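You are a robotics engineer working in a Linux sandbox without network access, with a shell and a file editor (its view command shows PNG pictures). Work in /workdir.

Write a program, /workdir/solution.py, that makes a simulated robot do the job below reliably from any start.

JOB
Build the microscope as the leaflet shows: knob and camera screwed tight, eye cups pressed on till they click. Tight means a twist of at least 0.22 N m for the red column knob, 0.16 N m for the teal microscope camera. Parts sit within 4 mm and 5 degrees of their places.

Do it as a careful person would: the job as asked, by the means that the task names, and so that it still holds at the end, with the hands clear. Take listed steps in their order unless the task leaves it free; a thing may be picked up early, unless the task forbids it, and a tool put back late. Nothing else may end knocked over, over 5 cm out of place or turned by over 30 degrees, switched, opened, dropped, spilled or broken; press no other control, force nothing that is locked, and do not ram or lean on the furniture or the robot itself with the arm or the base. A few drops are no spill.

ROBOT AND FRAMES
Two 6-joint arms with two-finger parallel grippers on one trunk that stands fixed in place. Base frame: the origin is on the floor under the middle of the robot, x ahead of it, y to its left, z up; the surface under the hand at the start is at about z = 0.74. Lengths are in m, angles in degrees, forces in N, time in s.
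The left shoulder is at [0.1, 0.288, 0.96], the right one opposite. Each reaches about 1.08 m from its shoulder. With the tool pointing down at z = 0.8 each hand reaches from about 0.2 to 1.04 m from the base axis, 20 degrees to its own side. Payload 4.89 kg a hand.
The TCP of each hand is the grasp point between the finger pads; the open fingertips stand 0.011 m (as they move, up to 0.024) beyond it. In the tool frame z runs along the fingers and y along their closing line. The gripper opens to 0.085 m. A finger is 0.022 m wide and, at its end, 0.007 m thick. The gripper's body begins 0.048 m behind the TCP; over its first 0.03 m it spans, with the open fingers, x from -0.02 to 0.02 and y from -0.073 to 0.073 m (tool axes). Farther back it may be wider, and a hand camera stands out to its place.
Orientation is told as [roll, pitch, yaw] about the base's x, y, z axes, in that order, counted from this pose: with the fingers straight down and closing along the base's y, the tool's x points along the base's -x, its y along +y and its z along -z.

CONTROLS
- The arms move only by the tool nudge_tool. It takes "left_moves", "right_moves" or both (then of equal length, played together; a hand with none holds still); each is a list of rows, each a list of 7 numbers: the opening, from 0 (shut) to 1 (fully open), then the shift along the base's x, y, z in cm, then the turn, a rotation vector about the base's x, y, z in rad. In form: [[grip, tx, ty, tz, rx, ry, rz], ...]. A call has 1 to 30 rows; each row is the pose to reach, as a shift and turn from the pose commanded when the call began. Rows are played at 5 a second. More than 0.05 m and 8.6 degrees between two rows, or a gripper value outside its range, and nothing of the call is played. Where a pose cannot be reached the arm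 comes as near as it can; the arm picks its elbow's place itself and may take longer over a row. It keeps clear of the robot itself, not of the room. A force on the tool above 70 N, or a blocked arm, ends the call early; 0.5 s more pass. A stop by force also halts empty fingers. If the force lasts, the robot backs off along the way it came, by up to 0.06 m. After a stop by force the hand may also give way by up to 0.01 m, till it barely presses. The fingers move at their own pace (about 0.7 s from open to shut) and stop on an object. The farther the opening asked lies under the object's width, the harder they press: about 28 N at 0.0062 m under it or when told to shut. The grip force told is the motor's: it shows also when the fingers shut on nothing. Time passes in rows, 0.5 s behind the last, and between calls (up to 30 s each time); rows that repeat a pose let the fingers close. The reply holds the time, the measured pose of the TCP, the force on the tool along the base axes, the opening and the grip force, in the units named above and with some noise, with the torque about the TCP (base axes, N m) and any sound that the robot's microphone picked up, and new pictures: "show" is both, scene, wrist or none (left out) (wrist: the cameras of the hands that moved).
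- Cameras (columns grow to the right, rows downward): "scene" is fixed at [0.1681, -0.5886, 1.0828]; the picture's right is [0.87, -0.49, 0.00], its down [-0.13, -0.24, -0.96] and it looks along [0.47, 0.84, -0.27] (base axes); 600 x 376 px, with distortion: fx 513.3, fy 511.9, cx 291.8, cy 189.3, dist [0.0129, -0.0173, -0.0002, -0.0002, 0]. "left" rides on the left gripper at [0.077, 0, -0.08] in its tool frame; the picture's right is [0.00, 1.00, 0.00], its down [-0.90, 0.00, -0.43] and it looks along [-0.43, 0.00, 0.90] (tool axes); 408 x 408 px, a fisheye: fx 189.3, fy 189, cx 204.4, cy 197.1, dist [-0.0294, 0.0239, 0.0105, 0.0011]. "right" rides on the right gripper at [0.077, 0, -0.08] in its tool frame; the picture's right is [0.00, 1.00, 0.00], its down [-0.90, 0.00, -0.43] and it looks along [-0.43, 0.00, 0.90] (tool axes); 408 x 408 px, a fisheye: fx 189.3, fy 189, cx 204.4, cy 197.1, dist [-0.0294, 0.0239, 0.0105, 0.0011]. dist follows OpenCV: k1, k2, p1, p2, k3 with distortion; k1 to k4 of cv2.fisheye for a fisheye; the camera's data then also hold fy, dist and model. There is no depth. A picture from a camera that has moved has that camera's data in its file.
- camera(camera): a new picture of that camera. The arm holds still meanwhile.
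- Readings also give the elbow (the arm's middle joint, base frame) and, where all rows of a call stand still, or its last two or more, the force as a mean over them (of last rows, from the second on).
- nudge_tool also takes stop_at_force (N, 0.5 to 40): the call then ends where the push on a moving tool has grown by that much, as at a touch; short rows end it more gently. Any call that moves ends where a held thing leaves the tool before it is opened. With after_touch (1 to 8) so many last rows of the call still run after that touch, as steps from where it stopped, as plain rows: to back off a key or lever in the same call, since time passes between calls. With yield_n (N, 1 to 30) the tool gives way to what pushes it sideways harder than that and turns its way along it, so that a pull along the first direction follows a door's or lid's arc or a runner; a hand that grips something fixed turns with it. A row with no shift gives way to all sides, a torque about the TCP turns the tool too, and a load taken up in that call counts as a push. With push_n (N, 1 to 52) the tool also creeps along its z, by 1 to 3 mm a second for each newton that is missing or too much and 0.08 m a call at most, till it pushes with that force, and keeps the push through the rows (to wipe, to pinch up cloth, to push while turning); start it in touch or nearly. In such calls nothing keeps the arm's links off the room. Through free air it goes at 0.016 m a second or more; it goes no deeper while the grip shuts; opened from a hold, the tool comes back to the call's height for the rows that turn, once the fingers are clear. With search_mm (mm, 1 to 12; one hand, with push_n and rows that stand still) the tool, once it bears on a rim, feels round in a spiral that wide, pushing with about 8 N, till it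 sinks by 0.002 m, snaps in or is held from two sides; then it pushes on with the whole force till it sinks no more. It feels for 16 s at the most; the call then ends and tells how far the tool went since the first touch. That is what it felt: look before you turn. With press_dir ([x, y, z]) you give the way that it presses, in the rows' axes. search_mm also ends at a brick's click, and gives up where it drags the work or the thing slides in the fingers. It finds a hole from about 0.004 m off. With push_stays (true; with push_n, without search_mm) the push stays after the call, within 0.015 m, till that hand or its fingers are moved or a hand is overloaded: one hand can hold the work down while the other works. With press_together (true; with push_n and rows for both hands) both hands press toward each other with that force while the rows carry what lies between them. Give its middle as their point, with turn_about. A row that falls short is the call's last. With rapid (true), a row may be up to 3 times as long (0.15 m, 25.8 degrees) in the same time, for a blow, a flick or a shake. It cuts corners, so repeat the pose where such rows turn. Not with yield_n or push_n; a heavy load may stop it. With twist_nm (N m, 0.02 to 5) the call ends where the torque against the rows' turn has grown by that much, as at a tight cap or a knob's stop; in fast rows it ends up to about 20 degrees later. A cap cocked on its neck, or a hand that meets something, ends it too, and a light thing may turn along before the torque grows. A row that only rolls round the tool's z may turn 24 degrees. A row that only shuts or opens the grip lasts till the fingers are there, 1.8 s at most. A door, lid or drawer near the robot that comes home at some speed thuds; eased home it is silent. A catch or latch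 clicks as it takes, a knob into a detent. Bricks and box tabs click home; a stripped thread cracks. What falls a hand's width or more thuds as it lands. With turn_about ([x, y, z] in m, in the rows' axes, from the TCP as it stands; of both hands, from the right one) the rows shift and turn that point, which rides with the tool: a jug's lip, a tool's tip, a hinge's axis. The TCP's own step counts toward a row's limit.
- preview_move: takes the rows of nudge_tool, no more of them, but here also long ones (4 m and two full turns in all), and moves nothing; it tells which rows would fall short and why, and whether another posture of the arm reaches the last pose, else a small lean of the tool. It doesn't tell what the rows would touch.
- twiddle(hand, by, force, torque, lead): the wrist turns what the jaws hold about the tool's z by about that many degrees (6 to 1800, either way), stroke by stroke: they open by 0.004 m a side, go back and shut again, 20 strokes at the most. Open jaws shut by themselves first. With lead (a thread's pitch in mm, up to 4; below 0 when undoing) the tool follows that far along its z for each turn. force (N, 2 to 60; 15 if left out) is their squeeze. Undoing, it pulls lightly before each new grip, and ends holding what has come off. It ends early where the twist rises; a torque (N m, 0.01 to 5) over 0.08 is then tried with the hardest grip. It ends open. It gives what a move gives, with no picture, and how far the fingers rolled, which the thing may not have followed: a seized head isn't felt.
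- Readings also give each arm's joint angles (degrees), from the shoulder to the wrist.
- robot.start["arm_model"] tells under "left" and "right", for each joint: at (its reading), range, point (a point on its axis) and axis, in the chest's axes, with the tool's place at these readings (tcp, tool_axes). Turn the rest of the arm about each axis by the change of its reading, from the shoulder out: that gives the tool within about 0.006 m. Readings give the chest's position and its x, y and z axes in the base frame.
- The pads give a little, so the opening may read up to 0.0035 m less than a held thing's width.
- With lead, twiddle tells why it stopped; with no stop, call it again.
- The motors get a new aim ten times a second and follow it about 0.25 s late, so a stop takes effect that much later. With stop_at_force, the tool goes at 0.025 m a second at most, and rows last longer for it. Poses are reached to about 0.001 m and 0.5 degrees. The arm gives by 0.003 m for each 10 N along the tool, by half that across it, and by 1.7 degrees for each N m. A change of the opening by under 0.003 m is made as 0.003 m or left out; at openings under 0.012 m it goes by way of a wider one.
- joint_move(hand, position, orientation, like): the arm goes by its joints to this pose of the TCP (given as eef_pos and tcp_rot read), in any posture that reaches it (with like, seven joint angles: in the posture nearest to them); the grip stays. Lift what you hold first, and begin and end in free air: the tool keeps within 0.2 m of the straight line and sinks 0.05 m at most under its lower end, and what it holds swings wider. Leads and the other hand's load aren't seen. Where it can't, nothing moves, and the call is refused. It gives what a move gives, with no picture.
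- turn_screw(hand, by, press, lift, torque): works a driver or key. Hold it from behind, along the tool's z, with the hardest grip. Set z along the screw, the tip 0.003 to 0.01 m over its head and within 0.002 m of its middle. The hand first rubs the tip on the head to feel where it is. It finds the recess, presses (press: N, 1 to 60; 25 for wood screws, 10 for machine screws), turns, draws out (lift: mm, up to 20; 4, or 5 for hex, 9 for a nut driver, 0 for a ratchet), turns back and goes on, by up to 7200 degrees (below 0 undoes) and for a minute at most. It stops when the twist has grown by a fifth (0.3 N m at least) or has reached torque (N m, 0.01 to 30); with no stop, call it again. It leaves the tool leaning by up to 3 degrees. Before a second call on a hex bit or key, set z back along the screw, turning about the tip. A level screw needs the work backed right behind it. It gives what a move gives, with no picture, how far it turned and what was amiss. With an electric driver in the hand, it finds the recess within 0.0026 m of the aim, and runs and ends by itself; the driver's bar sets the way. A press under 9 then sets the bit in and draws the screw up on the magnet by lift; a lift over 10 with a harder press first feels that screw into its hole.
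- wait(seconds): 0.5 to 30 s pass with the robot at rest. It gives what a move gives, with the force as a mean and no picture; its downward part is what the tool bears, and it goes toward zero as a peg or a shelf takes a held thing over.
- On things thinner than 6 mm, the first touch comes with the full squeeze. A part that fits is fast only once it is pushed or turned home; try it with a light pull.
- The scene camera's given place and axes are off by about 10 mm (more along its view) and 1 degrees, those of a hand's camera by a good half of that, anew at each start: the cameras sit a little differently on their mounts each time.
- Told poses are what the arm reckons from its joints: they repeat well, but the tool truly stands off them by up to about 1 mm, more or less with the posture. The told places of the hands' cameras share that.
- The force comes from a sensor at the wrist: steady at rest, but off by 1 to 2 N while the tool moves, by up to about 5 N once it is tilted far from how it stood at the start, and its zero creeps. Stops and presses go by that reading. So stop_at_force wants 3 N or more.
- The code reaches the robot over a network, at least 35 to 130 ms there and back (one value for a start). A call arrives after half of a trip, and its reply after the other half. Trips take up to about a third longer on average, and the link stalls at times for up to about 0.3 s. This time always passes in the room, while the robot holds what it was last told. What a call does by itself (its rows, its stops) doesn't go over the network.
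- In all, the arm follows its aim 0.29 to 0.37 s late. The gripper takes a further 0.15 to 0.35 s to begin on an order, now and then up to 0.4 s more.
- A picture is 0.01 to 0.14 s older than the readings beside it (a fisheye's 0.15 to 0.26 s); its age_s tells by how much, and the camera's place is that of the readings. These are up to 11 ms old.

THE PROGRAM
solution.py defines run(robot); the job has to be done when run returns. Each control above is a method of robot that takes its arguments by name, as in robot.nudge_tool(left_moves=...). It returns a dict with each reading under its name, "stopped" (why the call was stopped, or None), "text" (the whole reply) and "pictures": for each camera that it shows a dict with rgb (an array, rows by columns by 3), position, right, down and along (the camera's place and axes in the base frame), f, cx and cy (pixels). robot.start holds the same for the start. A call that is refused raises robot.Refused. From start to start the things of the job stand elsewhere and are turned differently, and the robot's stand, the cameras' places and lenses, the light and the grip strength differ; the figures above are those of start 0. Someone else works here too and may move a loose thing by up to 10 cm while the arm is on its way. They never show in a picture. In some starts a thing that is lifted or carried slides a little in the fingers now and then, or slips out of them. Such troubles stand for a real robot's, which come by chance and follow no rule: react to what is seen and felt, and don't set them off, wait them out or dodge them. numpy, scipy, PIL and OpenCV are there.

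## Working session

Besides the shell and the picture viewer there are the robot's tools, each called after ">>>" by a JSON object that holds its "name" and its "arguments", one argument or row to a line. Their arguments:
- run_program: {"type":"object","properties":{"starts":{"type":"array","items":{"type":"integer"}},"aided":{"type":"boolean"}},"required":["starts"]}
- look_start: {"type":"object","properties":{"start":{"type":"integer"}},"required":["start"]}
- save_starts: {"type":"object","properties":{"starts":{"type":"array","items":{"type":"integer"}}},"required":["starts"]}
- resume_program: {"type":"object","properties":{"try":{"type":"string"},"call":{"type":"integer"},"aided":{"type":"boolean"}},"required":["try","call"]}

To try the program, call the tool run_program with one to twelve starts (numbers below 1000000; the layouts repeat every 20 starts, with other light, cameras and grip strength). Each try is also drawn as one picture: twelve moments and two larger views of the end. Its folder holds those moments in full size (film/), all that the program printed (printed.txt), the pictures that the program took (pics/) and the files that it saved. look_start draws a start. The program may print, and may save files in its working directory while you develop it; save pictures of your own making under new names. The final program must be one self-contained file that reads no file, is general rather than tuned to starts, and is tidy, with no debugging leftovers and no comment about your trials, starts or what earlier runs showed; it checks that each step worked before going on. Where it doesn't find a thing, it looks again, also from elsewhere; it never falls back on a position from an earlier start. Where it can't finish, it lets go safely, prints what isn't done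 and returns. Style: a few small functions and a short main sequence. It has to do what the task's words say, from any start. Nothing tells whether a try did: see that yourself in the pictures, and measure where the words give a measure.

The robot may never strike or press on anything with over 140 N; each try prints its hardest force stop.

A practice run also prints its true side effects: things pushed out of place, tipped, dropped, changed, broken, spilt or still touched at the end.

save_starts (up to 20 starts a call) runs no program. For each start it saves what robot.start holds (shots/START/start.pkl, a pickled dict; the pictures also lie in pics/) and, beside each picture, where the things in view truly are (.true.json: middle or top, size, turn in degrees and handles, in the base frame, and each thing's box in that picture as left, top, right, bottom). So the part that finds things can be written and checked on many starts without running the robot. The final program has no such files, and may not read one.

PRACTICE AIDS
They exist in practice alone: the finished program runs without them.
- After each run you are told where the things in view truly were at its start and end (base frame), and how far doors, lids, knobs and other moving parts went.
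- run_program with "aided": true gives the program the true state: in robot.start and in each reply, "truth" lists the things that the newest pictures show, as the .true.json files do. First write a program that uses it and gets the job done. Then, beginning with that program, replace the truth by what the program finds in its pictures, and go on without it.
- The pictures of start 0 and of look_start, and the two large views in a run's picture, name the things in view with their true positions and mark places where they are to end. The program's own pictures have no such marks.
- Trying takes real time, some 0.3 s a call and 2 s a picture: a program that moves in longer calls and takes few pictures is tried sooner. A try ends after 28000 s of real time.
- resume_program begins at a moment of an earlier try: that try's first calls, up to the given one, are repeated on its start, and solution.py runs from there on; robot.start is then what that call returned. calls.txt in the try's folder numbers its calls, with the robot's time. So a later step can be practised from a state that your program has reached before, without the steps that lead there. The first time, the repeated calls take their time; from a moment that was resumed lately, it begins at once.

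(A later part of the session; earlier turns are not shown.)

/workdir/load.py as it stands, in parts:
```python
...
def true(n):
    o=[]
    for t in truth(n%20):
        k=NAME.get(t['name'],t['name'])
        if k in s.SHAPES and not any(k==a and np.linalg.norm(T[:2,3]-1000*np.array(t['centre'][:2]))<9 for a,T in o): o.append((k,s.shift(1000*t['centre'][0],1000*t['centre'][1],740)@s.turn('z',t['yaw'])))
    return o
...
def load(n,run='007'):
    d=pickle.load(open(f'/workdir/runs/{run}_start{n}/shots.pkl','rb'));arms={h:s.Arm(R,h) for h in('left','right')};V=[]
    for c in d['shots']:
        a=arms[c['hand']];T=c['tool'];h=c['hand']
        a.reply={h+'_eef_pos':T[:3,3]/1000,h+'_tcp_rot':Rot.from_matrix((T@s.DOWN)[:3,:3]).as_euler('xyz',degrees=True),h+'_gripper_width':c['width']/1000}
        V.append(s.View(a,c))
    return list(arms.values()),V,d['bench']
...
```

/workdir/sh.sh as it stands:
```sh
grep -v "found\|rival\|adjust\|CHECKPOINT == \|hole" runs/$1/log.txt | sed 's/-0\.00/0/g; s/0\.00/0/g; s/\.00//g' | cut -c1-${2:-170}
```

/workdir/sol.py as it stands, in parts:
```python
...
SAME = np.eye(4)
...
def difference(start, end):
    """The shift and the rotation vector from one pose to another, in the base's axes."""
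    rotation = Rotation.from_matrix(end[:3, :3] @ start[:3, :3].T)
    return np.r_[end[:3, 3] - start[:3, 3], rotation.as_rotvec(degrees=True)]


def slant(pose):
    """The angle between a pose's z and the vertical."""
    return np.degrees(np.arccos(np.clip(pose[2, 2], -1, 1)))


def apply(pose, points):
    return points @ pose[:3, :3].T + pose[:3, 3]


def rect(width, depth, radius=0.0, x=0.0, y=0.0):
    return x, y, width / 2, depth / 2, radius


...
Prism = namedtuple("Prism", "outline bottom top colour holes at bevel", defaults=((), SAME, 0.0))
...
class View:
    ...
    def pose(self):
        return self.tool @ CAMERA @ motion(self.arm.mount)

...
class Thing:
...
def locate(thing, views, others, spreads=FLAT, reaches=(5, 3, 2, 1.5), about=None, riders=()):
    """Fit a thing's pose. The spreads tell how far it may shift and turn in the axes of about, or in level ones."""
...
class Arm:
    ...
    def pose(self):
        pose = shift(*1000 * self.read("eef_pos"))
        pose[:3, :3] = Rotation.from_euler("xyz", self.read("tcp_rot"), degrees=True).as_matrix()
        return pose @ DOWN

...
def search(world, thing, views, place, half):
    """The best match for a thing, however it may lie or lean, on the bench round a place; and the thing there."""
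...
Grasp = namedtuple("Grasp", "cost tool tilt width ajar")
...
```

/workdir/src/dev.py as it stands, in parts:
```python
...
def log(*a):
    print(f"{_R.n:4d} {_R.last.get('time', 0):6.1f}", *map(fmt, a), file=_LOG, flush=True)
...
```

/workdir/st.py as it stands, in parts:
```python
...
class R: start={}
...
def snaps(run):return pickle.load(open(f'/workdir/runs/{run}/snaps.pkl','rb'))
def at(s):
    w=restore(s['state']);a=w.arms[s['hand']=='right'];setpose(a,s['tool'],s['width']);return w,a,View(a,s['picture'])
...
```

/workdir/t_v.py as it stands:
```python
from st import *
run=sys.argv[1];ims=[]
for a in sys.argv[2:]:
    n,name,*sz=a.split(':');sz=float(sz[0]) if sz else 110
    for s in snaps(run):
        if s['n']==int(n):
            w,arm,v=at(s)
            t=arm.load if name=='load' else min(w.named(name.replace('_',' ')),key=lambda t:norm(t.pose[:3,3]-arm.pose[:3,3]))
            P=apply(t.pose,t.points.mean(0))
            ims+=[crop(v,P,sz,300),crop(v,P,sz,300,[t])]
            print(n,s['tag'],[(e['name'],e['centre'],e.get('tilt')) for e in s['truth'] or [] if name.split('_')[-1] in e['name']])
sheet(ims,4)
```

View /workdir/v/a.png

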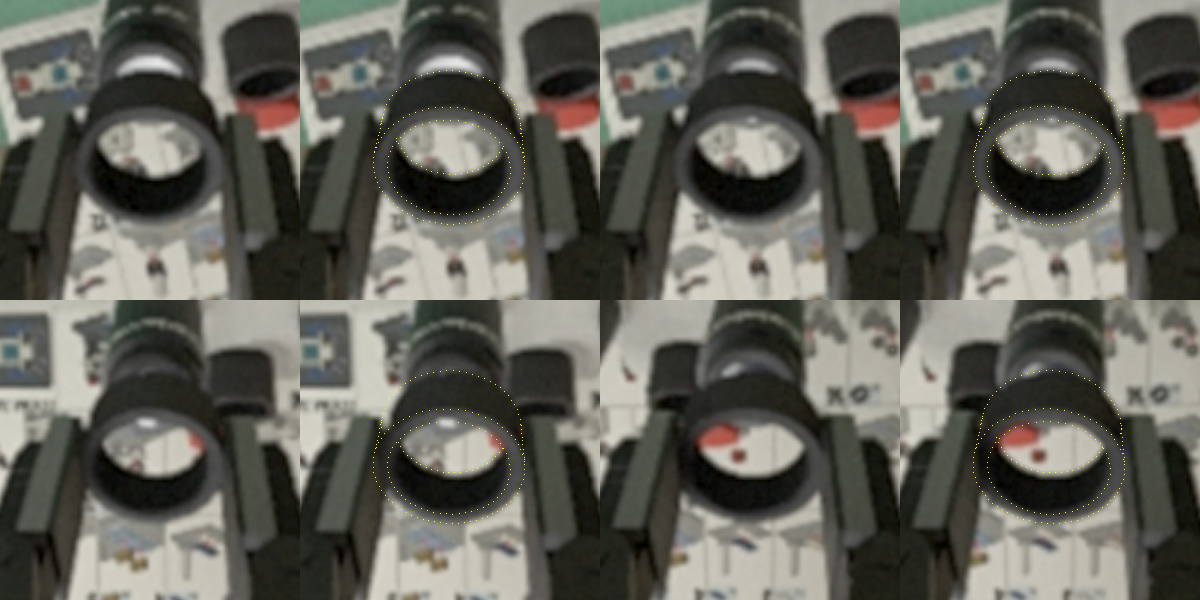

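```bash
cd /workdir && export OMP_NUM_THREADS=1 OPENBLAS_NUM_THREADS=1; cat > t.py <<'E'
from st import *
import glob
for run in sorted(glob.glob('runs/018*')):
  for s in snaps(run[5:]):
    if s['tag']=='hover':
        w,arm,v=at(s)
        if arm.load.name!='eye cup':continue
        G=arm.pose@inv(Grasp(*s['state']['grasps'][arm.name=='right'][0]).tool);R=[]
        for a,b in itertools.product((31,32,33,33.8,35,36),(30,31,32,33,33.8)):
            t=Thing('c',G,[Prism(rect(a,b,min(a,b)/2),0,14.8,'black',[rect(a-6.4,b-6.4,min(a,b)/2-3.2)])])
            m=locate(t,[v],[],(2,1,1,0,0,0),(3,2,1.5),arm.pose);R.append((round(float(m.share),2),a,b,difference(SAME,inv(arm.pose)@t.pose@inv(G)@arm.pose)[:3].round(1)))
        R0=[r for r in R if r[1:3]==(33.8,33.8)][0];R.sort(key=lambda r:-r[0]);print(run[14:],s['n'],round(arm.width,1),*R0,'|',*R[0],'|',*R[1])
E
python t.py
```

```text
200 301 32.0 0.55 33.8 33.8 [-0.6  0.2  0.2] | 0.71 33.8 31 [-0.3  0.3  0.1] | 0.67 33 32 [-0.1  0.1  0.3]
200 360 32.0 0.52 33.8 33.8 [-0.8  0.1  0.1] | 0.73 33.8 31 [-0.6  0.3  0.4] | 0.7 33.8 32 [-0.7  0.1  0.4]
200 419 32.0 0.5 33.8 33.8 [0.2 0.3 0.2] | 0.71 33.8 31 [0.2 0.2 0.5] | 0.67 33.8 30 [0.5 0.2 0.2]
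200 437 33.2 0.58 33.8 33.8 [-0.6  0.   0.5] | 0.59 33 33.8 [-0.1  0.   0. ] | 0.58 33.8 33 [-0.4  0.1  0.2]
201 301 33.4 0.82 33.8 33.8 [-0.4  0.4  0.6] | 0.82 33.8 33.8 [-0.4  0.4  0.6] | 0.8 33.8 33 [-0.1  0.4  0.3]
201 319 33.1 0.58 33.8 33.8 [-0.   0.3  0.4] | 0.63 35 32 [-0.4  0.5  0.3] | 0.58 33.8 33 [0.1 0.5 0.2]
202 334 32.3 0.62 33.8 33.8 [-0.4  0.4  0.2] | 0.65 33.8 33 [-0.3  0.3  0. ] | 0.64 33.8 32 [-0.1  0.3  0.1]
202 352 32.8 0.63 33.8 33.8 [-0.7  0.3  0.3] | 0.64 33.8 32 [-0.3  0.2 -0.2] | 0.63 33.8 33 [-0.5  0.2  0. ]
203 362 31.8 0.69 33.8 33.8 [-0.9  0.3  0.3] | 0.84 33.8 31 [-0.4  0.3 -0.3] | 0.83 33.8 32 [-0.7  0.3  0.1]
203 380 32.9 0.7 33.8 33.8 [0.6 0.2 0. ] | 0.72 33.8 32 [ 0.8  0.3 -0.2] | 0.71 33.8 33 [0.6 0.3 0. ]
206 340 32.5 0.57 33.8 33.8 [0.4 0.3 0.4] | 0.62 33.8 33 [0.5 0.3 0.3] | 0.61 33.8 32 [0.6 0.2 0.3]
206 359 33.2 0.63 33.8 33.8 [0.6 0.3 0.2] | 0.64 33.8 33 [0.8 0.3 0.1] | 0.64 35 33 [0.  0.4 0.7]
216 305 33.5 0.7 33.8 33.8 [-0.3  0.3  0.2] | 0.71 33.8 33 [-0.1  0.2 -0. ] | 0.7 33.8 33.8 [-0.3  0.3  0.2]
216 323 33.2 0.57 33.8 33.8 [-0.4  0.2  0.1] | 0.61 33.8 32 [-0.2  0.5 -0. ] | 0.61 33.8 33 [-0.2  0.2 -0. ]
217 328 33.2 0.61 33.8 33.8 [-1.5  0.2  0.4] | 0.64 33.8 33 [-1.3  0.2  0.3] | 0.63 33 33.8 [-1.   0.2 -0. ]
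217 346 33.6 0.46 33.8 33.8 [-0.4 -0.1  0.3] | 0.59 33.8 33 [-0.7  0.3  0.7] | 0.56 33 32 [ 0.1  0.3 -0.3]
219 491 33.6 0.58 33.8 33.8 [-0.7  0.2  0.3] | 0.62 35 32 [-0.9 -0.  -0.2] | 0.61 35 33 [-1.1  0.2  0. ]
219 518 32.8 0.71 33.8 33.8 [-0.2  0.1  0.7] | 0.73 33 33 [0.4 0.2 0.2] | 0.73 33.8 33 [0.1 0.2 0.4]
```

```bash
cd /workdir && export OMP_NUM_THREADS=1 OPENBLAS_NUM_THREADS=1; sh sh.sh 018_start203 150 | sed -n '/==== knob/,/plan.*zoom/p' | head -24;  sh sh.sh 018_start219 150 | sed -n '/==== eyepiece/,/==== eye cup/p' | head -50; python t_v.py 018_start201 169:load:70 351:load:80 >/dev/null; cp v/a.png v/b.png; python t_v.py 018_start219 475:load:90 550:load:80 > /dev/null; python -c "
import cv2,numpy as np
cv2.imwrite('v/a.png',np.vstack([cv2.imread('v/b.png'),cv2.imread('v/a.png')]))"
```

```text
 161  382.4 CHECKPOINT ==== knob
 161  382.4 plan 0 left knob [0 0 26.38 0 0 0] 33.60  0 0
 163  387.4 before grasp 0.73 [-0.56 0.76 0 0 0 0]
 166  394.4 gripped None 33.60 [30.50] [0.60 0.10 1 0.03 0.10 0.01] [0.23 -0.44 -0.22 0 0 0]
 168  398.3 STOPPED heard: thud | stopped in row 8 (left hand): the held thing left the tool; the commanded pose is now the measured one 0
 168  398.3 HEARD heard: thud | stopped in row 8 (left hand): the held thing left the tool; the commanded pose is now the measured one [-25.11 600.50 
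 168  398.3 TROUBLE the knob slipped out of the hand
 168  398.3 CHECKPOINT ==== knob
 177  417.7 again knob [0.35 0.27] [592.54 -36.42 740] 0 [-45.65 -37.25 0 0 0 0]
 177  417.7 plan 116.05 left knob [16.53 0 -7.53 0 135 0] 33.60 FERRY 180 90
 179  434.5 before grasp 0.35 [-2.05 5.60 0 0 0 0]
 182  441.3 gripped None 33.60 [31.20] [2.80 0.60 3.60 0.23 0.40 -0.16] [-0.02 0.40 0.03 -0.05 0.29 0.12]
 185  448.1 hold 0.07 5.91 [-0.66 -0.03] loose 0.12 11.75 [-0.11 0.11 6.56 -0.02 -1.53 -0.03] 33.60 SLID
 187  453.2 lowered [0.06 0.05 -5.45 -0.21 -0.12 -0.23] [0 0 -0.20 0.08 -0.08 0]
 190  456.8 set down 0.08 True [0.13 0.82 0 0 0 0.10]
 190  456.8 CHECKPOINT ==== knob
 199  478.9 again knob [0.74 0.25] [583.52 52.23 740] 0 [-2.12 -20.43 -16.72 66.20 76.34 80.11]
 199  478.9 plan 0.07 left knob [0 0 26.38 0 0 0] 33.60  0 0
 201  484.7 before grasp 0.79 [-0.31 0.38 0 0 0 0]
 204  492.1 gripped None 33.60 [30.60] [1 -0.10 0 0.01 0.14 0.02] [-0.39 0.30 -0.02 0.09 -0.05 0.20]
 207  497.5 hold 0.55 45.28 [-0.06 0.16] loose 0.66 53.20 [0.30 0.19 -1.73 -0.13 2.23 0] 33.60 
 207  497.5 stack 0.76 [-0.01 -0.21 0 0 0 0.06]
 210  503.1 lower -1 at [-0.32 -0.16 7.50 -0.30 0.20 -0.05] [0.60 -0.20 0.50 0.06 0.12 0.01] stopped in row 9 (left hand): 
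 211  506.6 stroke [0.38 -0.70 7] -159.77 [1.60 -0.20 1.20 0.17 0.26 0.04] 33.60 
 422 1099.3 CHECKPOINT ==== eyepiece
 422 1099.3 plan 0.01 left eyepiece [0 0 46.71 0 0 0] 30  0 30.33
 424 1105.1 before grasp 0.43 [0.71 0.25 0 0 0 0]
 427 1111.9 gripped None 30 [29.90] [-1.20 0.90 0.80 -0.12 -0.21 0.01] [-0.37 0.44 0.11 -0.14 -0.14 0.04]
 430 1117.8 hold 0.56 119.42 [-0.29 0.15] loose 0.57 123.96 [0.62 0.16 -1.23 -0.24 0.23 0] 30 
 430 1117.8 stack 0.53 [0.34 -0.38 0 0 0 -0.06]
 430 1117.8 host 0.51 [0.17 -0.03 0 0 0 -0.16]
 433 1127.0 lower -3 at [1.01 0.11 0.70 -0.14 -0.47 -0.03] [-1.90 0.70 0.90 -0.09 -0.11 0.01] hardest press of base, trunk o
 436 1130.6 on seat 1 0.59 [0.27 -0.34 0.41 0.09 0.58 0]
 436 1130.6 released 0.47 [0.25 -0.49 0.01 0.07 0.06 0]
 436 1130.6 CHECKPOINT ==== eyepiece
 436 1130.6 plan 2.01 left eyepiece [-6.06 0 49.04 0 -20 0] 30  0 30.33
 438 1135.8 before grasp 0.33 [0.24 -0.20 0 0 0 0]
 438 1135.8 TROUBLE something is not as it was
 438 1135.8 CHECKPOINT ==== eyepiece
 448 1162.4 again eyepiece [0.26 0.16 0.08] [825.84 -169.47 740] 0 [-0.03 0.14 0 0 0 44.99]
 457 1185.3 again eyepiece [0.28 0.18 0.09] [825.85 -169.58 740] 0 [-0.02 0.03 0 0 0 45]
 466 1210.3 again eyepiece [0.24 0.19 0.08 0.25 0.10] [832.17 -163.50 746.53] 13.87 [6.30 6.11 6.53 4.90 -13.37 45.56]
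 466 1210.3 plan 2.06 left eyepiece [-6.06 0 49.04 0 -20 0] 30  13.87 30.33
 469 1238.3 before grasp 0.22 [-1.34 1 0 0 0 -0.80]
 472 1244.5 gripped None 31.30 [29.70] [-1.70 -0.10 2.40 -0.19 -0.16 0.03] [-0.45 0.42 -1.62 0.17 0.07 0.08]
 475 1251.0 hold 0.14 35.83 [0.59 -0.69] loose 0.35 93.04 [2.28 -0.50 2.05 0.36 1.69 -0.09] 30.40 SLID
 475 1251.0 stack 0.55 [-0.23 0.64 0 0 0 0.23]
 475 1251.0 host 0.52 [-0.26 0.84 0 0 0 0.28]
 478 1256.0 lower -3 at [-0.68 0.92 22.86 0.29 -0.20 0.03] [-4.70 0 0.70 0.01 -0.10 0.11] hardest press of base, trunk o
 479 1273.3 search [1.37 0.12 18.94 0.43 -0.31 -1.29] [-8.60 1.50 6.70 0.03 -0.21 0.12] the left tool went since the first touch: [027, 01, 027] | har
 480 1277.7 lower -3 at [0.52 -0.26 1.80 0.12 0.10 -0.50] [-5.60 0.20 0.50 -0.01 -0.10 0.11] hardest press of base, trunk o
 483 1281.0 on seat 1 0.58 [-0.24 0.28 3.42 -0.83 -0.72 0]
 483 1281.0 released 0.46 [0.29 0.40 0.03 -0.05 0.07 0]
 483 1281.0 CHECKPOINT ==== eye cup
```

View /workdir/v/a.png

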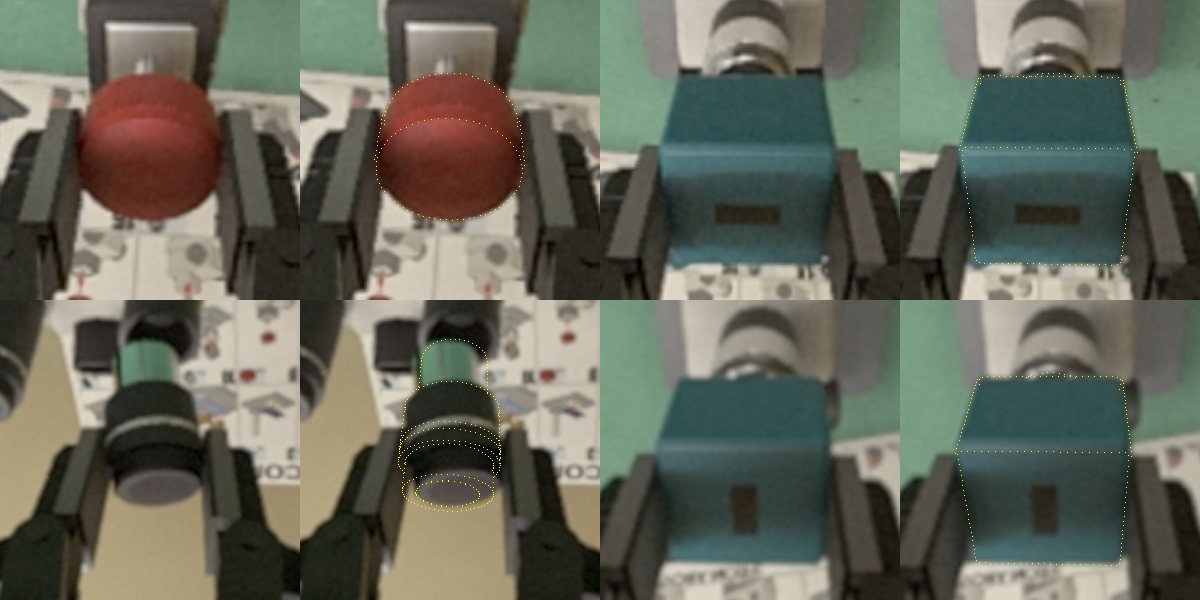

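```bash
cd /workdir && cat > t.py <<'E'
import glob,re,numpy as np,collections
D=collections.defaultdict(list)
for run in sorted(glob.glob('runs/018*')+glob.glob('runs/016*')):
    F=collections.defaultdict(list);part=None
    for l in open(run+'/log.txt'):
        m=re.search(r'found ([a-z ]+) ([\d.]+)',l)
        if m:F[m[1]].append(float(m[2]))
        m=re.search(r'plan [\d.]+ (left|right) ([a-z ]+) \[',l)
        if m:part=m[2]
        m=re.search(r'before grasp ([\d.]+)',l)
        if m:D[part].append((np.mean(F[part]),float(m[1]),run[5:]+':'+l.split()[0]))
for k,v in D.items():
    a=np.array([x[:2] for x in v]);r=a[:,1]/a[:,0];o=np.argsort(r)
    print(f'{k:13s} survey {a[:,0].min():.2f}-{a[:,0].max():.2f} share med {np.median(a[:,1]):.2f} ratio med {np.median(r):.2f} low:',' '.join(f'{v[i][1]:.2f}/{v[i][0]:.2f}({v[i][2][2:3]}{v[i][2][9:]})' for i in o[:3]))
E
python t.py; grep "found eyep" runs/018_start219/log.txt; grep -c MISSING runs/018*/log.txt; grep "MISSING\|again" runs/018*/log.txt | cut -c9-130
```

```text
heat pad      survey 0.57-0.88 share med 0.93 ratio med 1.31 low: 0.90/0.88(6109:37) 0.79/0.76(8201:37) 0.91/0.86(6114:53)
board holder  survey 0.45-0.71 share med 0.81 ratio med 1.30 low: 0.82/0.71(6116:52) 0.81/0.68(8203:51) 0.78/0.65(6115:52)
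jaw           survey 0.39-0.64 share med 0.70 ratio med 1.31 low: 0.45/0.53(8219:247) 0.49/0.46(8200:64) 0.50/0.47(8217:66)
long spacer   survey 0.46-0.63 share med 0.83 ratio med 1.53 low: 0.71/0.63(8200:92) 0.79/0.62(6109:111) 0.81/0.60(6117:101)
ring light    survey 0.48-0.65 share med 0.72 ratio med 1.30 low: 0.58/0.59(8206:119) 0.60/0.59(6117:129) 0.58/0.55(8200:114)
focus arm     survey 0.45-0.59 share med 0.73 ratio med 1.36 low: 0.69/0.58(8206:164) 0.70/0.58(6116:135) 0.68/0.55(8216:126)
short spacer  survey 0.36-0.64 share med 0.81 ratio med 1.51 low: 0.40/0.36(6105:164) 0.68/0.56(8217:167) 0.79/0.63(6117:160)
knob          survey 0.70-0.84 share med 0.82 ratio med 1.07 low: 0.35/0.73(8203:179) 0.58/0.70(6102:211) 0.80/0.83(6117:174)
zoom body     survey 0.38-0.60 share med 0.75 ratio med 1.56 low: 0.69/0.58(8216:242) 0.66/0.54(8202:271) 0.75/0.60(6116:233)
head          survey 0.21-0.44 share med 0.67 ratio med 1.71 low: 0.60/0.42(8219:409) 0.62/0.42(8216:257) 0.66/0.44(8200:252)
eyepiece      survey 0.24-0.47 share med 0.52 ratio med 1.26 low: 0.22/0.39(8219:469) 0.33/0.39(8219:438) 0.43/0.45(8202:300)
eye cup       survey 0.32-0.48 share med 0.78 ratio med 1.78 low: 0.51/0.48(6105:365) 0.67/0.46(6109:344) 0.65/0.44(8219:512)
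adapter       survey 0.32-0.54 share med 0.69 ratio med 1.49 low: 0.56/0.50(8202:364) 0.62/0.48(8203:392) 0.73/0.54(6109:362)
camera        survey 0.38-0.68 share med 0.55 ratio med 1.08 low: 0.42/0.56(8216:349) 0.43/0.56(8219:544) 0.48/0.60(8202:392)
  23   49.1 found eyepiece 0.42 [694.98 -99.78 740.00 0.00 0.00 -0.17]
  23   49.1 found eyepiece 0.35 [825.87 -169.24 740.00 0.00 0.00 -0.16]
runs/018_start200/log.txt:0
runs/018_start201/log.txt:0
runs/018_start202/log.txt:0
runs/018_start203/log.txt:0
runs/018_start206/log.txt:0
runs/018_start216/log.txt:0
runs/018_start217/log.txt:0
runs/018_start219/log.txt:2
_start200/log.txt: 103  259.6 search [-5.37 -0.42 126.98 -0.20 0.60 0.70] [1.20 -1.30 -0.50 0.17 -0.02 0.10] the left tool
_start200/log.txt: 106  273.4 search [-4.72 -0.42 117.22 -0.20 1.60 0.11] [1.30 -1.80 -0.60 0.14 -0.05 0.15] the left tool
_start200/log.txt: 343  820.5 again eye cup [0.38 0.15] [514.93 161.37 740.00] 0.00 [-79.39 -49.76 -247.71 -4.08 29.97 14.
_start200/log.txt: 352  843.5 again eye cup [0.41 0.14] [514.87 161.40 740.00] 0.00 [-79.46 -49.73 -247.71 -4.09 29.97 14.
_start200/log.txt: 402  958.9 again eye cup [0.29 0.17] [501.25 70.20 740.00] 0.00 [-92.28 -140.91 -247.74 -4.34 29.76 14.
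_start200/log.txt: 411  981.3 again eye cup [0.31 0.13] [501.44 70.00 740.00] 0.00 [-92.08 -141.11 -247.74 -4.34 29.76 14.
_start203/log.txt: 177  417.7 again knob [0.35 0.27] [592.54 -36.42 740.00] 0.00 [-45.65 -37.25 0.00 0.00 0.00 0.00]
_start203/log.txt: 199  478.9 again knob [0.74 0.25] [583.52 52.23 740.00] 0.00 [-2.12 -20.43 -16.72 66.20 76.34 80.11]
_start203/log.txt: 284  682.3 again zoom body [0.44 0.18 0.16 0.14 0.11 0.10 0.08 0.07] [456.97 460.61 767.45] 89.43 [-40.
_start206/log.txt: 162  383.5 again focus arm [0.57 0.23 0.11 0.09 0.07] [739.49 505.16 740.00] 0.00 [63.43 -6.20 0.00 0.0
_start216/log.txt: 140  344.4 again focus arm [0.55 0.23 0.11 0.11 0.10] [869.72 458.61 740.00] 0.00 [39.11 -1.29 0.00 -0.
_start216/log.txt: 167  408.4 search [0.01 0.80 0.41 0.10 -0.40 -0.17] [-0.50 0.10 1.70 0.04 -0.03 0.00] the left tool wen
_start217/log.txt: 118  283.2 again long spacer [0.52 0.31 0.14] [574.43 115.30 740.00] 0.00 [28.11 -66.49 0.00 0.00 0.00 
_start219/log.txt:  51  149.8 again heat pad [0.68 0.09] [1034.88 -11.84 740.00] 0.00 [122.14 -44.36 0.00 0.00 0.00 -0.47]
_start219/log.txt:  67  197.2 again heat pad [0.77 0.17] [1004.17 0.19 740.00] 0.00 [91.46 -32.43 0.00 0.00 0.00 0.59]
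_start219/log.txt:  87  261.3 again heat pad [0.69 0.23] [1003.69 -0.08 740.00] 0.00 [99.10 83.29 0.00 0.00 0.00 0.17]
_start219/log.txt:  87  261.3 MISSING eyepiece 0.30
_start219/log.txt:  97  288.8 again eyepiece [0.33 0.21 0.08] [825.63 -169.40 740.00] 0.00 [0.42 -1.73 0.00 0.00 0.00 0.00
_start219/log.txt: 116  348.6 again heat pad [0.68 0.23] [1003.69 -0.35 740.00] 0.00 [99.58 83.30 0.00 0.00 0.00 -0.01]
_start219/log.txt: 136  409.5 again heat pad [0.69 0.23] [1003.84 -0.21 740.00] 0.00 [99.74 83.70 0.00 0.00 0.00 0.00]
_start219/log.txt: 156  472.1 again heat pad [0.69 0.23] [1003.55 -0.06 740.00] 0.00 [99.30 83.71 0.00 0.00 0.00 0.07]
_start219/log.txt: 174  528.4 again heat pad [0.68 0.23] [1003.92 -0.25 740.00] 0.00 [99.96 83.37 0.00 0.00 0.00 0.08]
_start219/log.txt: 192  584.6 again heat pad [0.79 0.19] [921.38 -0.03 740.00] 0.00 [17.04 83.77 0.00 0.00 0.00 -24.81]
_start219/log.txt: 192  584.6 MISSING adapter 0.27
_start219/log.txt: 201  607.8 again adapter [0.50 0.27 0.14] [604.16 214.51 740.00] 0.00 [0.62 0.34 0.00 0.00 0.00 0.00]
_start219/log.txt: 402 1053.5 search [0.56 0.00 0.75 -0.64 0.10 0.08] [-0.30 0.90 -1.60 -0.08 -0.20 0.01] the left tool we
_start219/log.txt: 448 1162.4 again eyepiece [0.26 0.16 0.08] [825.84 -169.47 740.00] 0.00 [-0.03 0.14 0.00 0.00 0.00 44.9
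_start219/log.txt: 457 1185.3 again eyepiece [0.28 0.18 0.09] [825.85 -169.58 740.00] 0.00 [-0.02 0.03 0.00 0.00 0.00 45.0
_start219/log.txt: 466 1210.3 again eyepiece [0.24 0.19 0.08 0.25 0.10] [832.17 -163.50 746.53] 13.87 [6.30 6.11 6.53 4.90
```

```bash
cd /workdir && sh sh.sh 018_start219 190 | sed -n '/==== heat/,/==== board/p' | grep -v CHECK | head -44; sh sh.sh 018_start200 150 | sed -n '/==== long/,/==== ring/p'
```

```text
  32   86.0 plan 4.35 right heat pad [41.75 27.73 32.92 -29.15 38.36 70.36] 0 FERRY 0 0
  35  107.7 before grasp 0.74 [-0.59 -0.21 0 0 0 -0.37]
  38  114.3 touch [0.49 0.01 0.88 -0.21 0.20 0.06] [0.60 1.40 1.30 -0.15 0.03 -0.12]
  39  119.6 dragged [-120.61 43.91 -7.32 0.14 -0.20 -0.09] [4.40 -0.30 4.80 -0.13 -0.25 -0.07] 
  51  149.8 again heat pad [0.68 0.09] [1034.88 -11.84 740] 0 [122.14 -44.36 0 0 0 -0.47]
  51  149.8 plan 4.36 left heat pad [39.26 28.07 32.92 -35.14 35.20 84.85] 0 FERRY 0 0
  53  161.8 before grasp 0.61 [0.17 0.10 0 0 0 0.04]
  56  168.8 touch [-0.11 -1.04 0.68 0.28 -0.24 -0.02] [-1.10 -0.90 0.20 0.11 -0.14 0.10]
  57  172.8 HEARD the left forearm leant on something, up to 81 N | hardest press of base, trunk or arm so far: 80 N | stops so far: 1 | stopped in row 14 (left hand): the arm was blocked (f
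  57  172.8 dragged [-55.91 15.36 21.68 -0.48 -1.17 -0.22] [-1.80 -0.80 0.30 0.05 -0.14 0.05] the left forearm leant on something, up to 81 N | hardest press of base, trunk or arm so far: 80
  67  197.2 again heat pad [0.77 0.17] [1004.17 0.19 740] 0 [91.46 -32.43 0 0 0 0.59]
  67  197.2 plan 3.97 right heat pad [3.72 21.21 34.49 -19.43 25.63 72.52] 0 FERRY 0 0
  71  218.6 before grasp 0.90 [-1.53 -0.30 0 0 0 -0.01]
  74  225.2 touch [0.08 0.25 0.81 -0.17 0.20 0.31] [0.10 1.20 1 -0.15 -0.05 -0.04]
  75  230.5 HEARD the right forearm leant on something, up to 48 N | hardest press of base, trunk or arm so far: 80 N | stops so far: 1 [15.54 677.64 -33.50 -29.56 -7.45 166.78]
  75  230.5 dragged [-98.02 -82.25 -7.39 0.17 -0.40 0.41] [4.50 4.50 7.10 0.01 -0.21 -0.01] the right forearm leant on something, up to 48 N | hardest press of base, trunk or arm so far: 80 
  87  261.3 again heat pad [0.69 0.23] [1003.69 -0.08 740] 0 [99.10 83.29 0 0 0 0.17]
  87  261.3 MISSING eyepiece 0.30
  97  288.8 again eyepiece [0.33 0.21 0.08] [825.63 -169.40 740] 0 [0.42 -1.73 0 0 0 0]
  97  288.8 plan 3.93 right heat pad [3.73 21.21 34.49 -19.39 25.66 72.36] 0 FERRY 0 0
 100  305.8 before grasp 0.92 [-0.56 -0.08 0 0 0 -0.06]
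 103  312.5 touch [0.09 0.64 0.81 0 0.20 0.06] [-1 1 1 -0.15 -0.09 -0.05]
 104  317.8 HEARD the right forearm leant on something, up to 50 N | hardest press of base, trunk or arm so far: 80 N | stops so far: 1 [15.58 677.83 -33.93 -29.63 -7.59 166.41]
 104  317.8 dragged [-98.21 -82.16 -7.49 0.26 -0.50 0.11] [3.90 4.80 7.80 -0.04 -0.25 -0.03] the right forearm leant on something, up to 50 N | hardest press of base, trunk or arm so far: 80
 116  348.6 again heat pad [0.68 0.23] [1003.69 -0.35 740] 0 [99.58 83.30 0 0 0 -0.01]
 116  348.6 plan 4.93 right heat pad [3.73 21.21 34.49 -19.39 25.65 72.36] 0 FERRY 0 0
 120  368.9 before grasp 0.92 [-0.56 0.34 0 0 0 -0.13]
 123  375.6 touch [-0.31 0.16 0.71 0 -0.10 0.03] [-0.40 0.50 1.50 -0.09 -0.05 -0.02]
 124  378.7 HEARD the right forearm leant on something, up to 52 N | hardest press of base, trunk or arm so far: 80 N | stops so far: 2 | stopped in row 13 (right hand): the arm was blocked 
 124  378.7 dragged [-48.01 -32.54 -3.99 0.26 -1.10 0.58] [-0.70 0.50 0.50 -0.07 -0.10 -0.02] the right forearm leant on something, up to 52 N | hardest press of base, trunk or arm so far: 8
 125  380.1 HEARD the right forearm leant on something, up to 11 N | hardest press of base, trunk or arm so far: 80 N | stops so far: 2 [17.87 744.32 7.07 -29.85 -8.80 164.74]
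 136  409.5 again heat pad [0.69 0.23] [1003.84 -0.21 740] 0 [99.74 83.70 0 0 0 0]
 136  409.5 plan 6.94 right heat pad [3.73 21.21 34.49 -19.39 25.65 72.36] 0 FERRY 0 0
 140  431.6 before grasp 0.93 [-0.78 0.03 0 0 0 -0.17]
 143  438.0 touch [0.26 0.32 0.71 0.26 0.20 0.42] [-0.50 0.30 1.30 -0.05 -0.07 0.02]
 144  441.2 HEARD the right forearm leant on something, up to 61 N | hardest press of base, trunk or arm so far: 80 N | stops so far: 3 | stopped in row 14 (right hand): the arm was blocked 
 144  441.2 dragged [-51.24 -35.78 -3.29 0.43 -0.90 0.73] [-0.20 0.30 0.20 -0.04 -0.04 -0.01] the right forearm leant on something, up to 61 N | hardest press of base, trunk or arm so far: 8
 145  442.7 HEARD the right forearm leant on something, up to 14 N | hardest press of base, trunk or arm so far: 80 N | stops so far: 3 [17.61 739.89 7.70 -29.78 -8.28 165.03]
 156  472.1 again heat pad [0.69 0.23] [1003.55 -0.06 740] 0 [99.30 83.71 0 0 0 0.07]
 156  472.1 plan 9.66 right heat pad [-32.50 21.21 34.49 -27.65 -20.87 -103.17] 0 FERRY 0 0
 159  491.0 before grasp 0.75 [1.62 -0.27 0 0 0 -0.64]
 162  497.7 touch [0.23 0.76 0.71 -0.35 0.20 0.14] [-1.10 1.40 1.60 -0.21 -0.06 -0.06]
 163  499.7 HEARD the right forearm leant on something, up to 78 N | hardest press of base, trunk or arm so far: 80 N | stops so far: 4 | stopped in row 7 (right hand): the arm was blocked (
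 163  499.7 dragged [-22.17 -11.84 8.01 -0.09 -1 0.59] [-0.10 0.80 0.30 -0.12 -0.03 -0.03] the right forearm leant on something, up to 78 N | hardest press of base, trunk or arm so far: 80 N
  90  225.4 CHECKPOINT ==== long spacer
  90  225.4 plan 5.37 left long spacer [-11.01 0 44.79 0 -40 0] 36  0 0
  92  232.0 before grasp 0.71 [-1 -0.11 0 0 0 1.04]
  95  239.5 gripped None 36 [32] [0.20 -2.30 0.10 0.24 -0.02 0.10] [0.04 -0.18 -0.01 0.01 0.18 0.14]
  98  245.9 hold 0.64 99.31 [-0.92 0.23] loose 0.89 143.42 [-1.03 -0.38 -2.64 0 5.50 -0.10] 36 SLID
  98  245.9 stack 0.67 [-0.92 -0.52 0 0 0 -0.01]
 101  251.1 lower 136 at [-0.24 -0.37 143.15 -0.12 -0.40 0.07] [0.70 -1.90 -0.50 0.19 -0.16 0.16] stopped in row 7 (left hand): 
 102  252.4 lower -3 at [-0.31 -0.43 142.96 0.09 0.10 -0.01] [0.50 -1.70 -0.90 0.20 -0.20 0.16] stopped in row 3 (left hand): 
 103  259.6 search [-5.37 -0.42 126.98 -0.20 0.60 0.70] [1.20 -1.30 -0.50 0.17 -0.02 0.10] the left tool went since the first touch: [046, 002, -0.015
 104  261.8 lower 122.98 at [-5.20 -0.44 126.40 -0.20 0.50 0.60] [1.40 -1.90 -0.70 0.18 0.02 0.15] stopped in row 6 (left hand): 
 105  263.1 lower -3 at [-5.20 -0.44 126 -0.20 0.50 0.60] [1.70 -1.80 -1.30 0.16 -0.07 0.14] stopped in row 3 (left hand): 
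 106  273.4 search [-4.72 -0.42 117.22 -0.20 1.60 0.11] [1.30 -1.80 -0.60 0.14 -0.05 0.15] the left tool went since the first touch: [018, 001, 084] |
 107  275.4 lower 113.22 at [-4.55 -0.48 116.44 -0.27 1.50 0.04] [1.30 -1.70 4.60 0.17 -0.02 0.18] 
 109  285.2 lower -3 at [-3.95 -0.33 1.74 -0.19 1.50 0.01] [1.70 -1.70 -0.70 0.15 -0.17 0.10] stopped in row 11 (left hand):
 112  288.7 on seat 1 0.79 [0.19 0.36 -0.42 -0.13 0.85 -0.22]
 112  288.7 released 0.77 [-0.19 0.35 -0.12 0 -0.10 -0.07]
 112  288.7 CHECKPOINT ==== ring light
```

```bash
cd /workdir && export OMP_NUM_THREADS=1 OPENBLAS_NUM_THREADS=1; cat t_sl.py | head -30; cat > t.py <<'E'
from st import *
import glob
for run in sorted(glob.glob('runs/016*')):
  pre=None
  for s in snaps(run[5:]):
    if s['tag']=='pre':pre=s
    if s['tag'] in('hover','carry') and s['truth']:
        w,arm,v=at(s);p=arm.load;g=Grasp(*s['state']['grasps'][arm.name=='right'][0]);G=arm.pose@inv(g.tool)
        mid=(p.points.max(0)+p.points.min(0))/2;c=apply(G,mid)
        e=min(s['truth'],key=lambda e:norm(1000*np.array(e['centre'])-c));d=1000*np.array(e['centre'])-c
        b=apply(arm.pose@arm.hold,mid)-c;R=arm.pose[:3,:3]
        if norm(d)>2.2 or abs(e.get('tilt',0)-slant(G))>1.5 or norm(b)>2.2:
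            print(run[14:],s['n'],f'{p.name:12s}',g.tilt,'true(tool)',(d@R).round(1),'down',(-R[2]).round(1),'tilt',e.get('tilt'),round(slant(G)),'| belief',(b@R).round(1),round(slant(arm.pose@arm.hold)))
E
python t.py
```

```text
import st,sys
from sol import *
ims=[]
for arg in sys.argv[1:]:
    run,n=arg.split(':');S=st.snaps(run);s=[s for s in S if s['n']==int(n)][-1]
    w,a,v=st.at(s);p=a.load
    g,src=s['state']['grasps'][w.arms.index(a)];nominal=a.pose@inv(g[1]);fitted=a.pose@a.hold
    c=apply(nominal,p.points.mean(0));size=2.4*norm(p.points-p.points.mean(0),axis=1).max()+10
    p.pose=nominal;ims.append(st.crop(v,c,size,400,[p]))
    p.pose=fitted;ims.append(st.crop(v,c,size,400,[p]))
st.sheet(ims,4)
102 88 jaw          -10 true(tool) [ 0.  -0.8 -0.3] down [ 0.2 -0.   1. ] tilt 2 0 | belief [-0.5  0.6  0.5] 0
102 141 ring light   -10 true(tool) [ 1.  -0.2  4.9] down [ 0.2 -0.   1. ] tilt 3 0 | belief [0.8 0.4 4.6] 3
102 217 knob         0 true(tool) [ 1.  -0.5 -0.3] down [ 0. -0.  1.] tilt 178 0 | belief [ 1.1  0.4 -1.7] 1
104 324 eye cup      -10 true(tool) [ 9.4 -1.7 46.3] down [0.6 0.3 0.8] tilt 30 30 | belief [-0.3  0.2  0.7] 30
104 365 camera       10 true(tool) [  7.8 247.8  21. ] down [-0.2  0.   1. ] tilt 0 0 | belief [1.3 0.7 0. ] 0
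104 378 camera       0 true(tool) [-0.2  0.4 57.2] down [0. 0. 1.] tilt 0 0 | belief [0.1 0.6 1.2] 0
105 412 camera       0 true(tool) [ 1.6 -0.1 55.4] down [0. 0. 1.] tilt 0 1 | belief [0.1 0.3 0.1] 1
109 332 eye cup      10 true(tool) [-8.7 -0.7 48.5] down [0.3 0.1 0.9] tilt 31 30 | belief [ 0.1 -0.3  0.4] 30
109 382 camera       0 true(tool) [ 0.4 -0.3 56.9] down [ 0. -0.  1.] tilt 1 1 | belief [0.1 0.4 0.1] 1
114 59 heat pad     0 true(tool) [ 0.3 -0.1  3.2] down [0. 0. 1.] tilt 0 0 | belief [0.2 0.4 3.2] 0
114 329 eyepiece     0 true(tool) [0.5 0.2 2.7] down [ 0.5 -0.   0.9] tilt 30 30 | belief [0.  0.3 2.4] 29
114 375 eye cup      0 true(tool) [ 0.8  0.6 47.3] down [ 0.5 -0.   0.9] tilt 30 30 | belief [0.3 0.4 0.6] 30
114 425 camera       -10 true(tool) [277.6 185.4 -58.5] down [ 0.2 -0.   1. ] tilt 0 0 | belief [-0.3  0.3 -0.5] 0
114 438 camera       0 true(tool) [ 1.4  0.6 56.5] down [ 0. -0.  1.] tilt 0 0 | belief [-0.9  0.4  0.8] 0
115 58 board holder 0 true(tool) [-0.2  0.1  4.2] down [-0.  0.  1.] tilt 0 0 | belief [-0.3  0.3  4.3] 0
115 72 jaw          0 true(tool) [-1.5  0.2  1.8] down [-0. -0.  1.] tilt 1 0 | belief [-0.4  0.1  0.6] 0
115 346 eye cup      0 true(tool) [ 1.   0.4 47.9] down [0.5 0.  0.9] tilt 30 31 | belief [-0.3  0.3  0.5] 31
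115 414 camera       -20 true(tool) [-80.2 145.4  52. ] down [ 0.3 -0.   0.9] tilt 0 0 | belief [0.1 0.3 0.1] 0
115 427 camera       0 true(tool) [ 0.6 -0.3 56.4] down [0. 0. 1.] tilt 0 1 | belief [0.  0.3 0.2] 1
116 58 board holder 0 true(tool) [-0.2  0.1  5.5] down [-0.  0.  1.] tilt 0 0 | belief [0.  0.5 5.1] 0
116 141 focus arm    0 true(tool) [-0.3  0.2  4.5] down [0. 0. 1.] tilt 4 0 | belief [-0.9  0.4  3.9] 4
116 259 head         -30 true(tool) [-0.3  0.2  0.5] down [0.5 0.  0.9] tilt 2 0 | belief [-0.   0.2  0.7] 2
116 288 eyepiece     -75 true(tool) [ 0.4  0.1 -0.6] down [1.  0.  0.3] tilt 4 0 | belief [0.1 0.2 0.9] 3
116 315 eye cup      0 true(tool) [ 1.7 -0.4 47.6] down [0.5 0.  0.9] tilt 30 30 | belief [-0.1  0.3  0.5] 30
117 55 board holder -30 true(tool) [1.4 0.2 0.7] down [0.5 0.  0.9] tilt 3 0 | belief [0.8 0.4 0.8] 3
117 410 eye cup      -10 true(tool) [-0.2  0.  -0.2] down [ 0.7 -0.   0.8] tilt 31 31 | belief [-3.3 -0.2  3.6] 32
```

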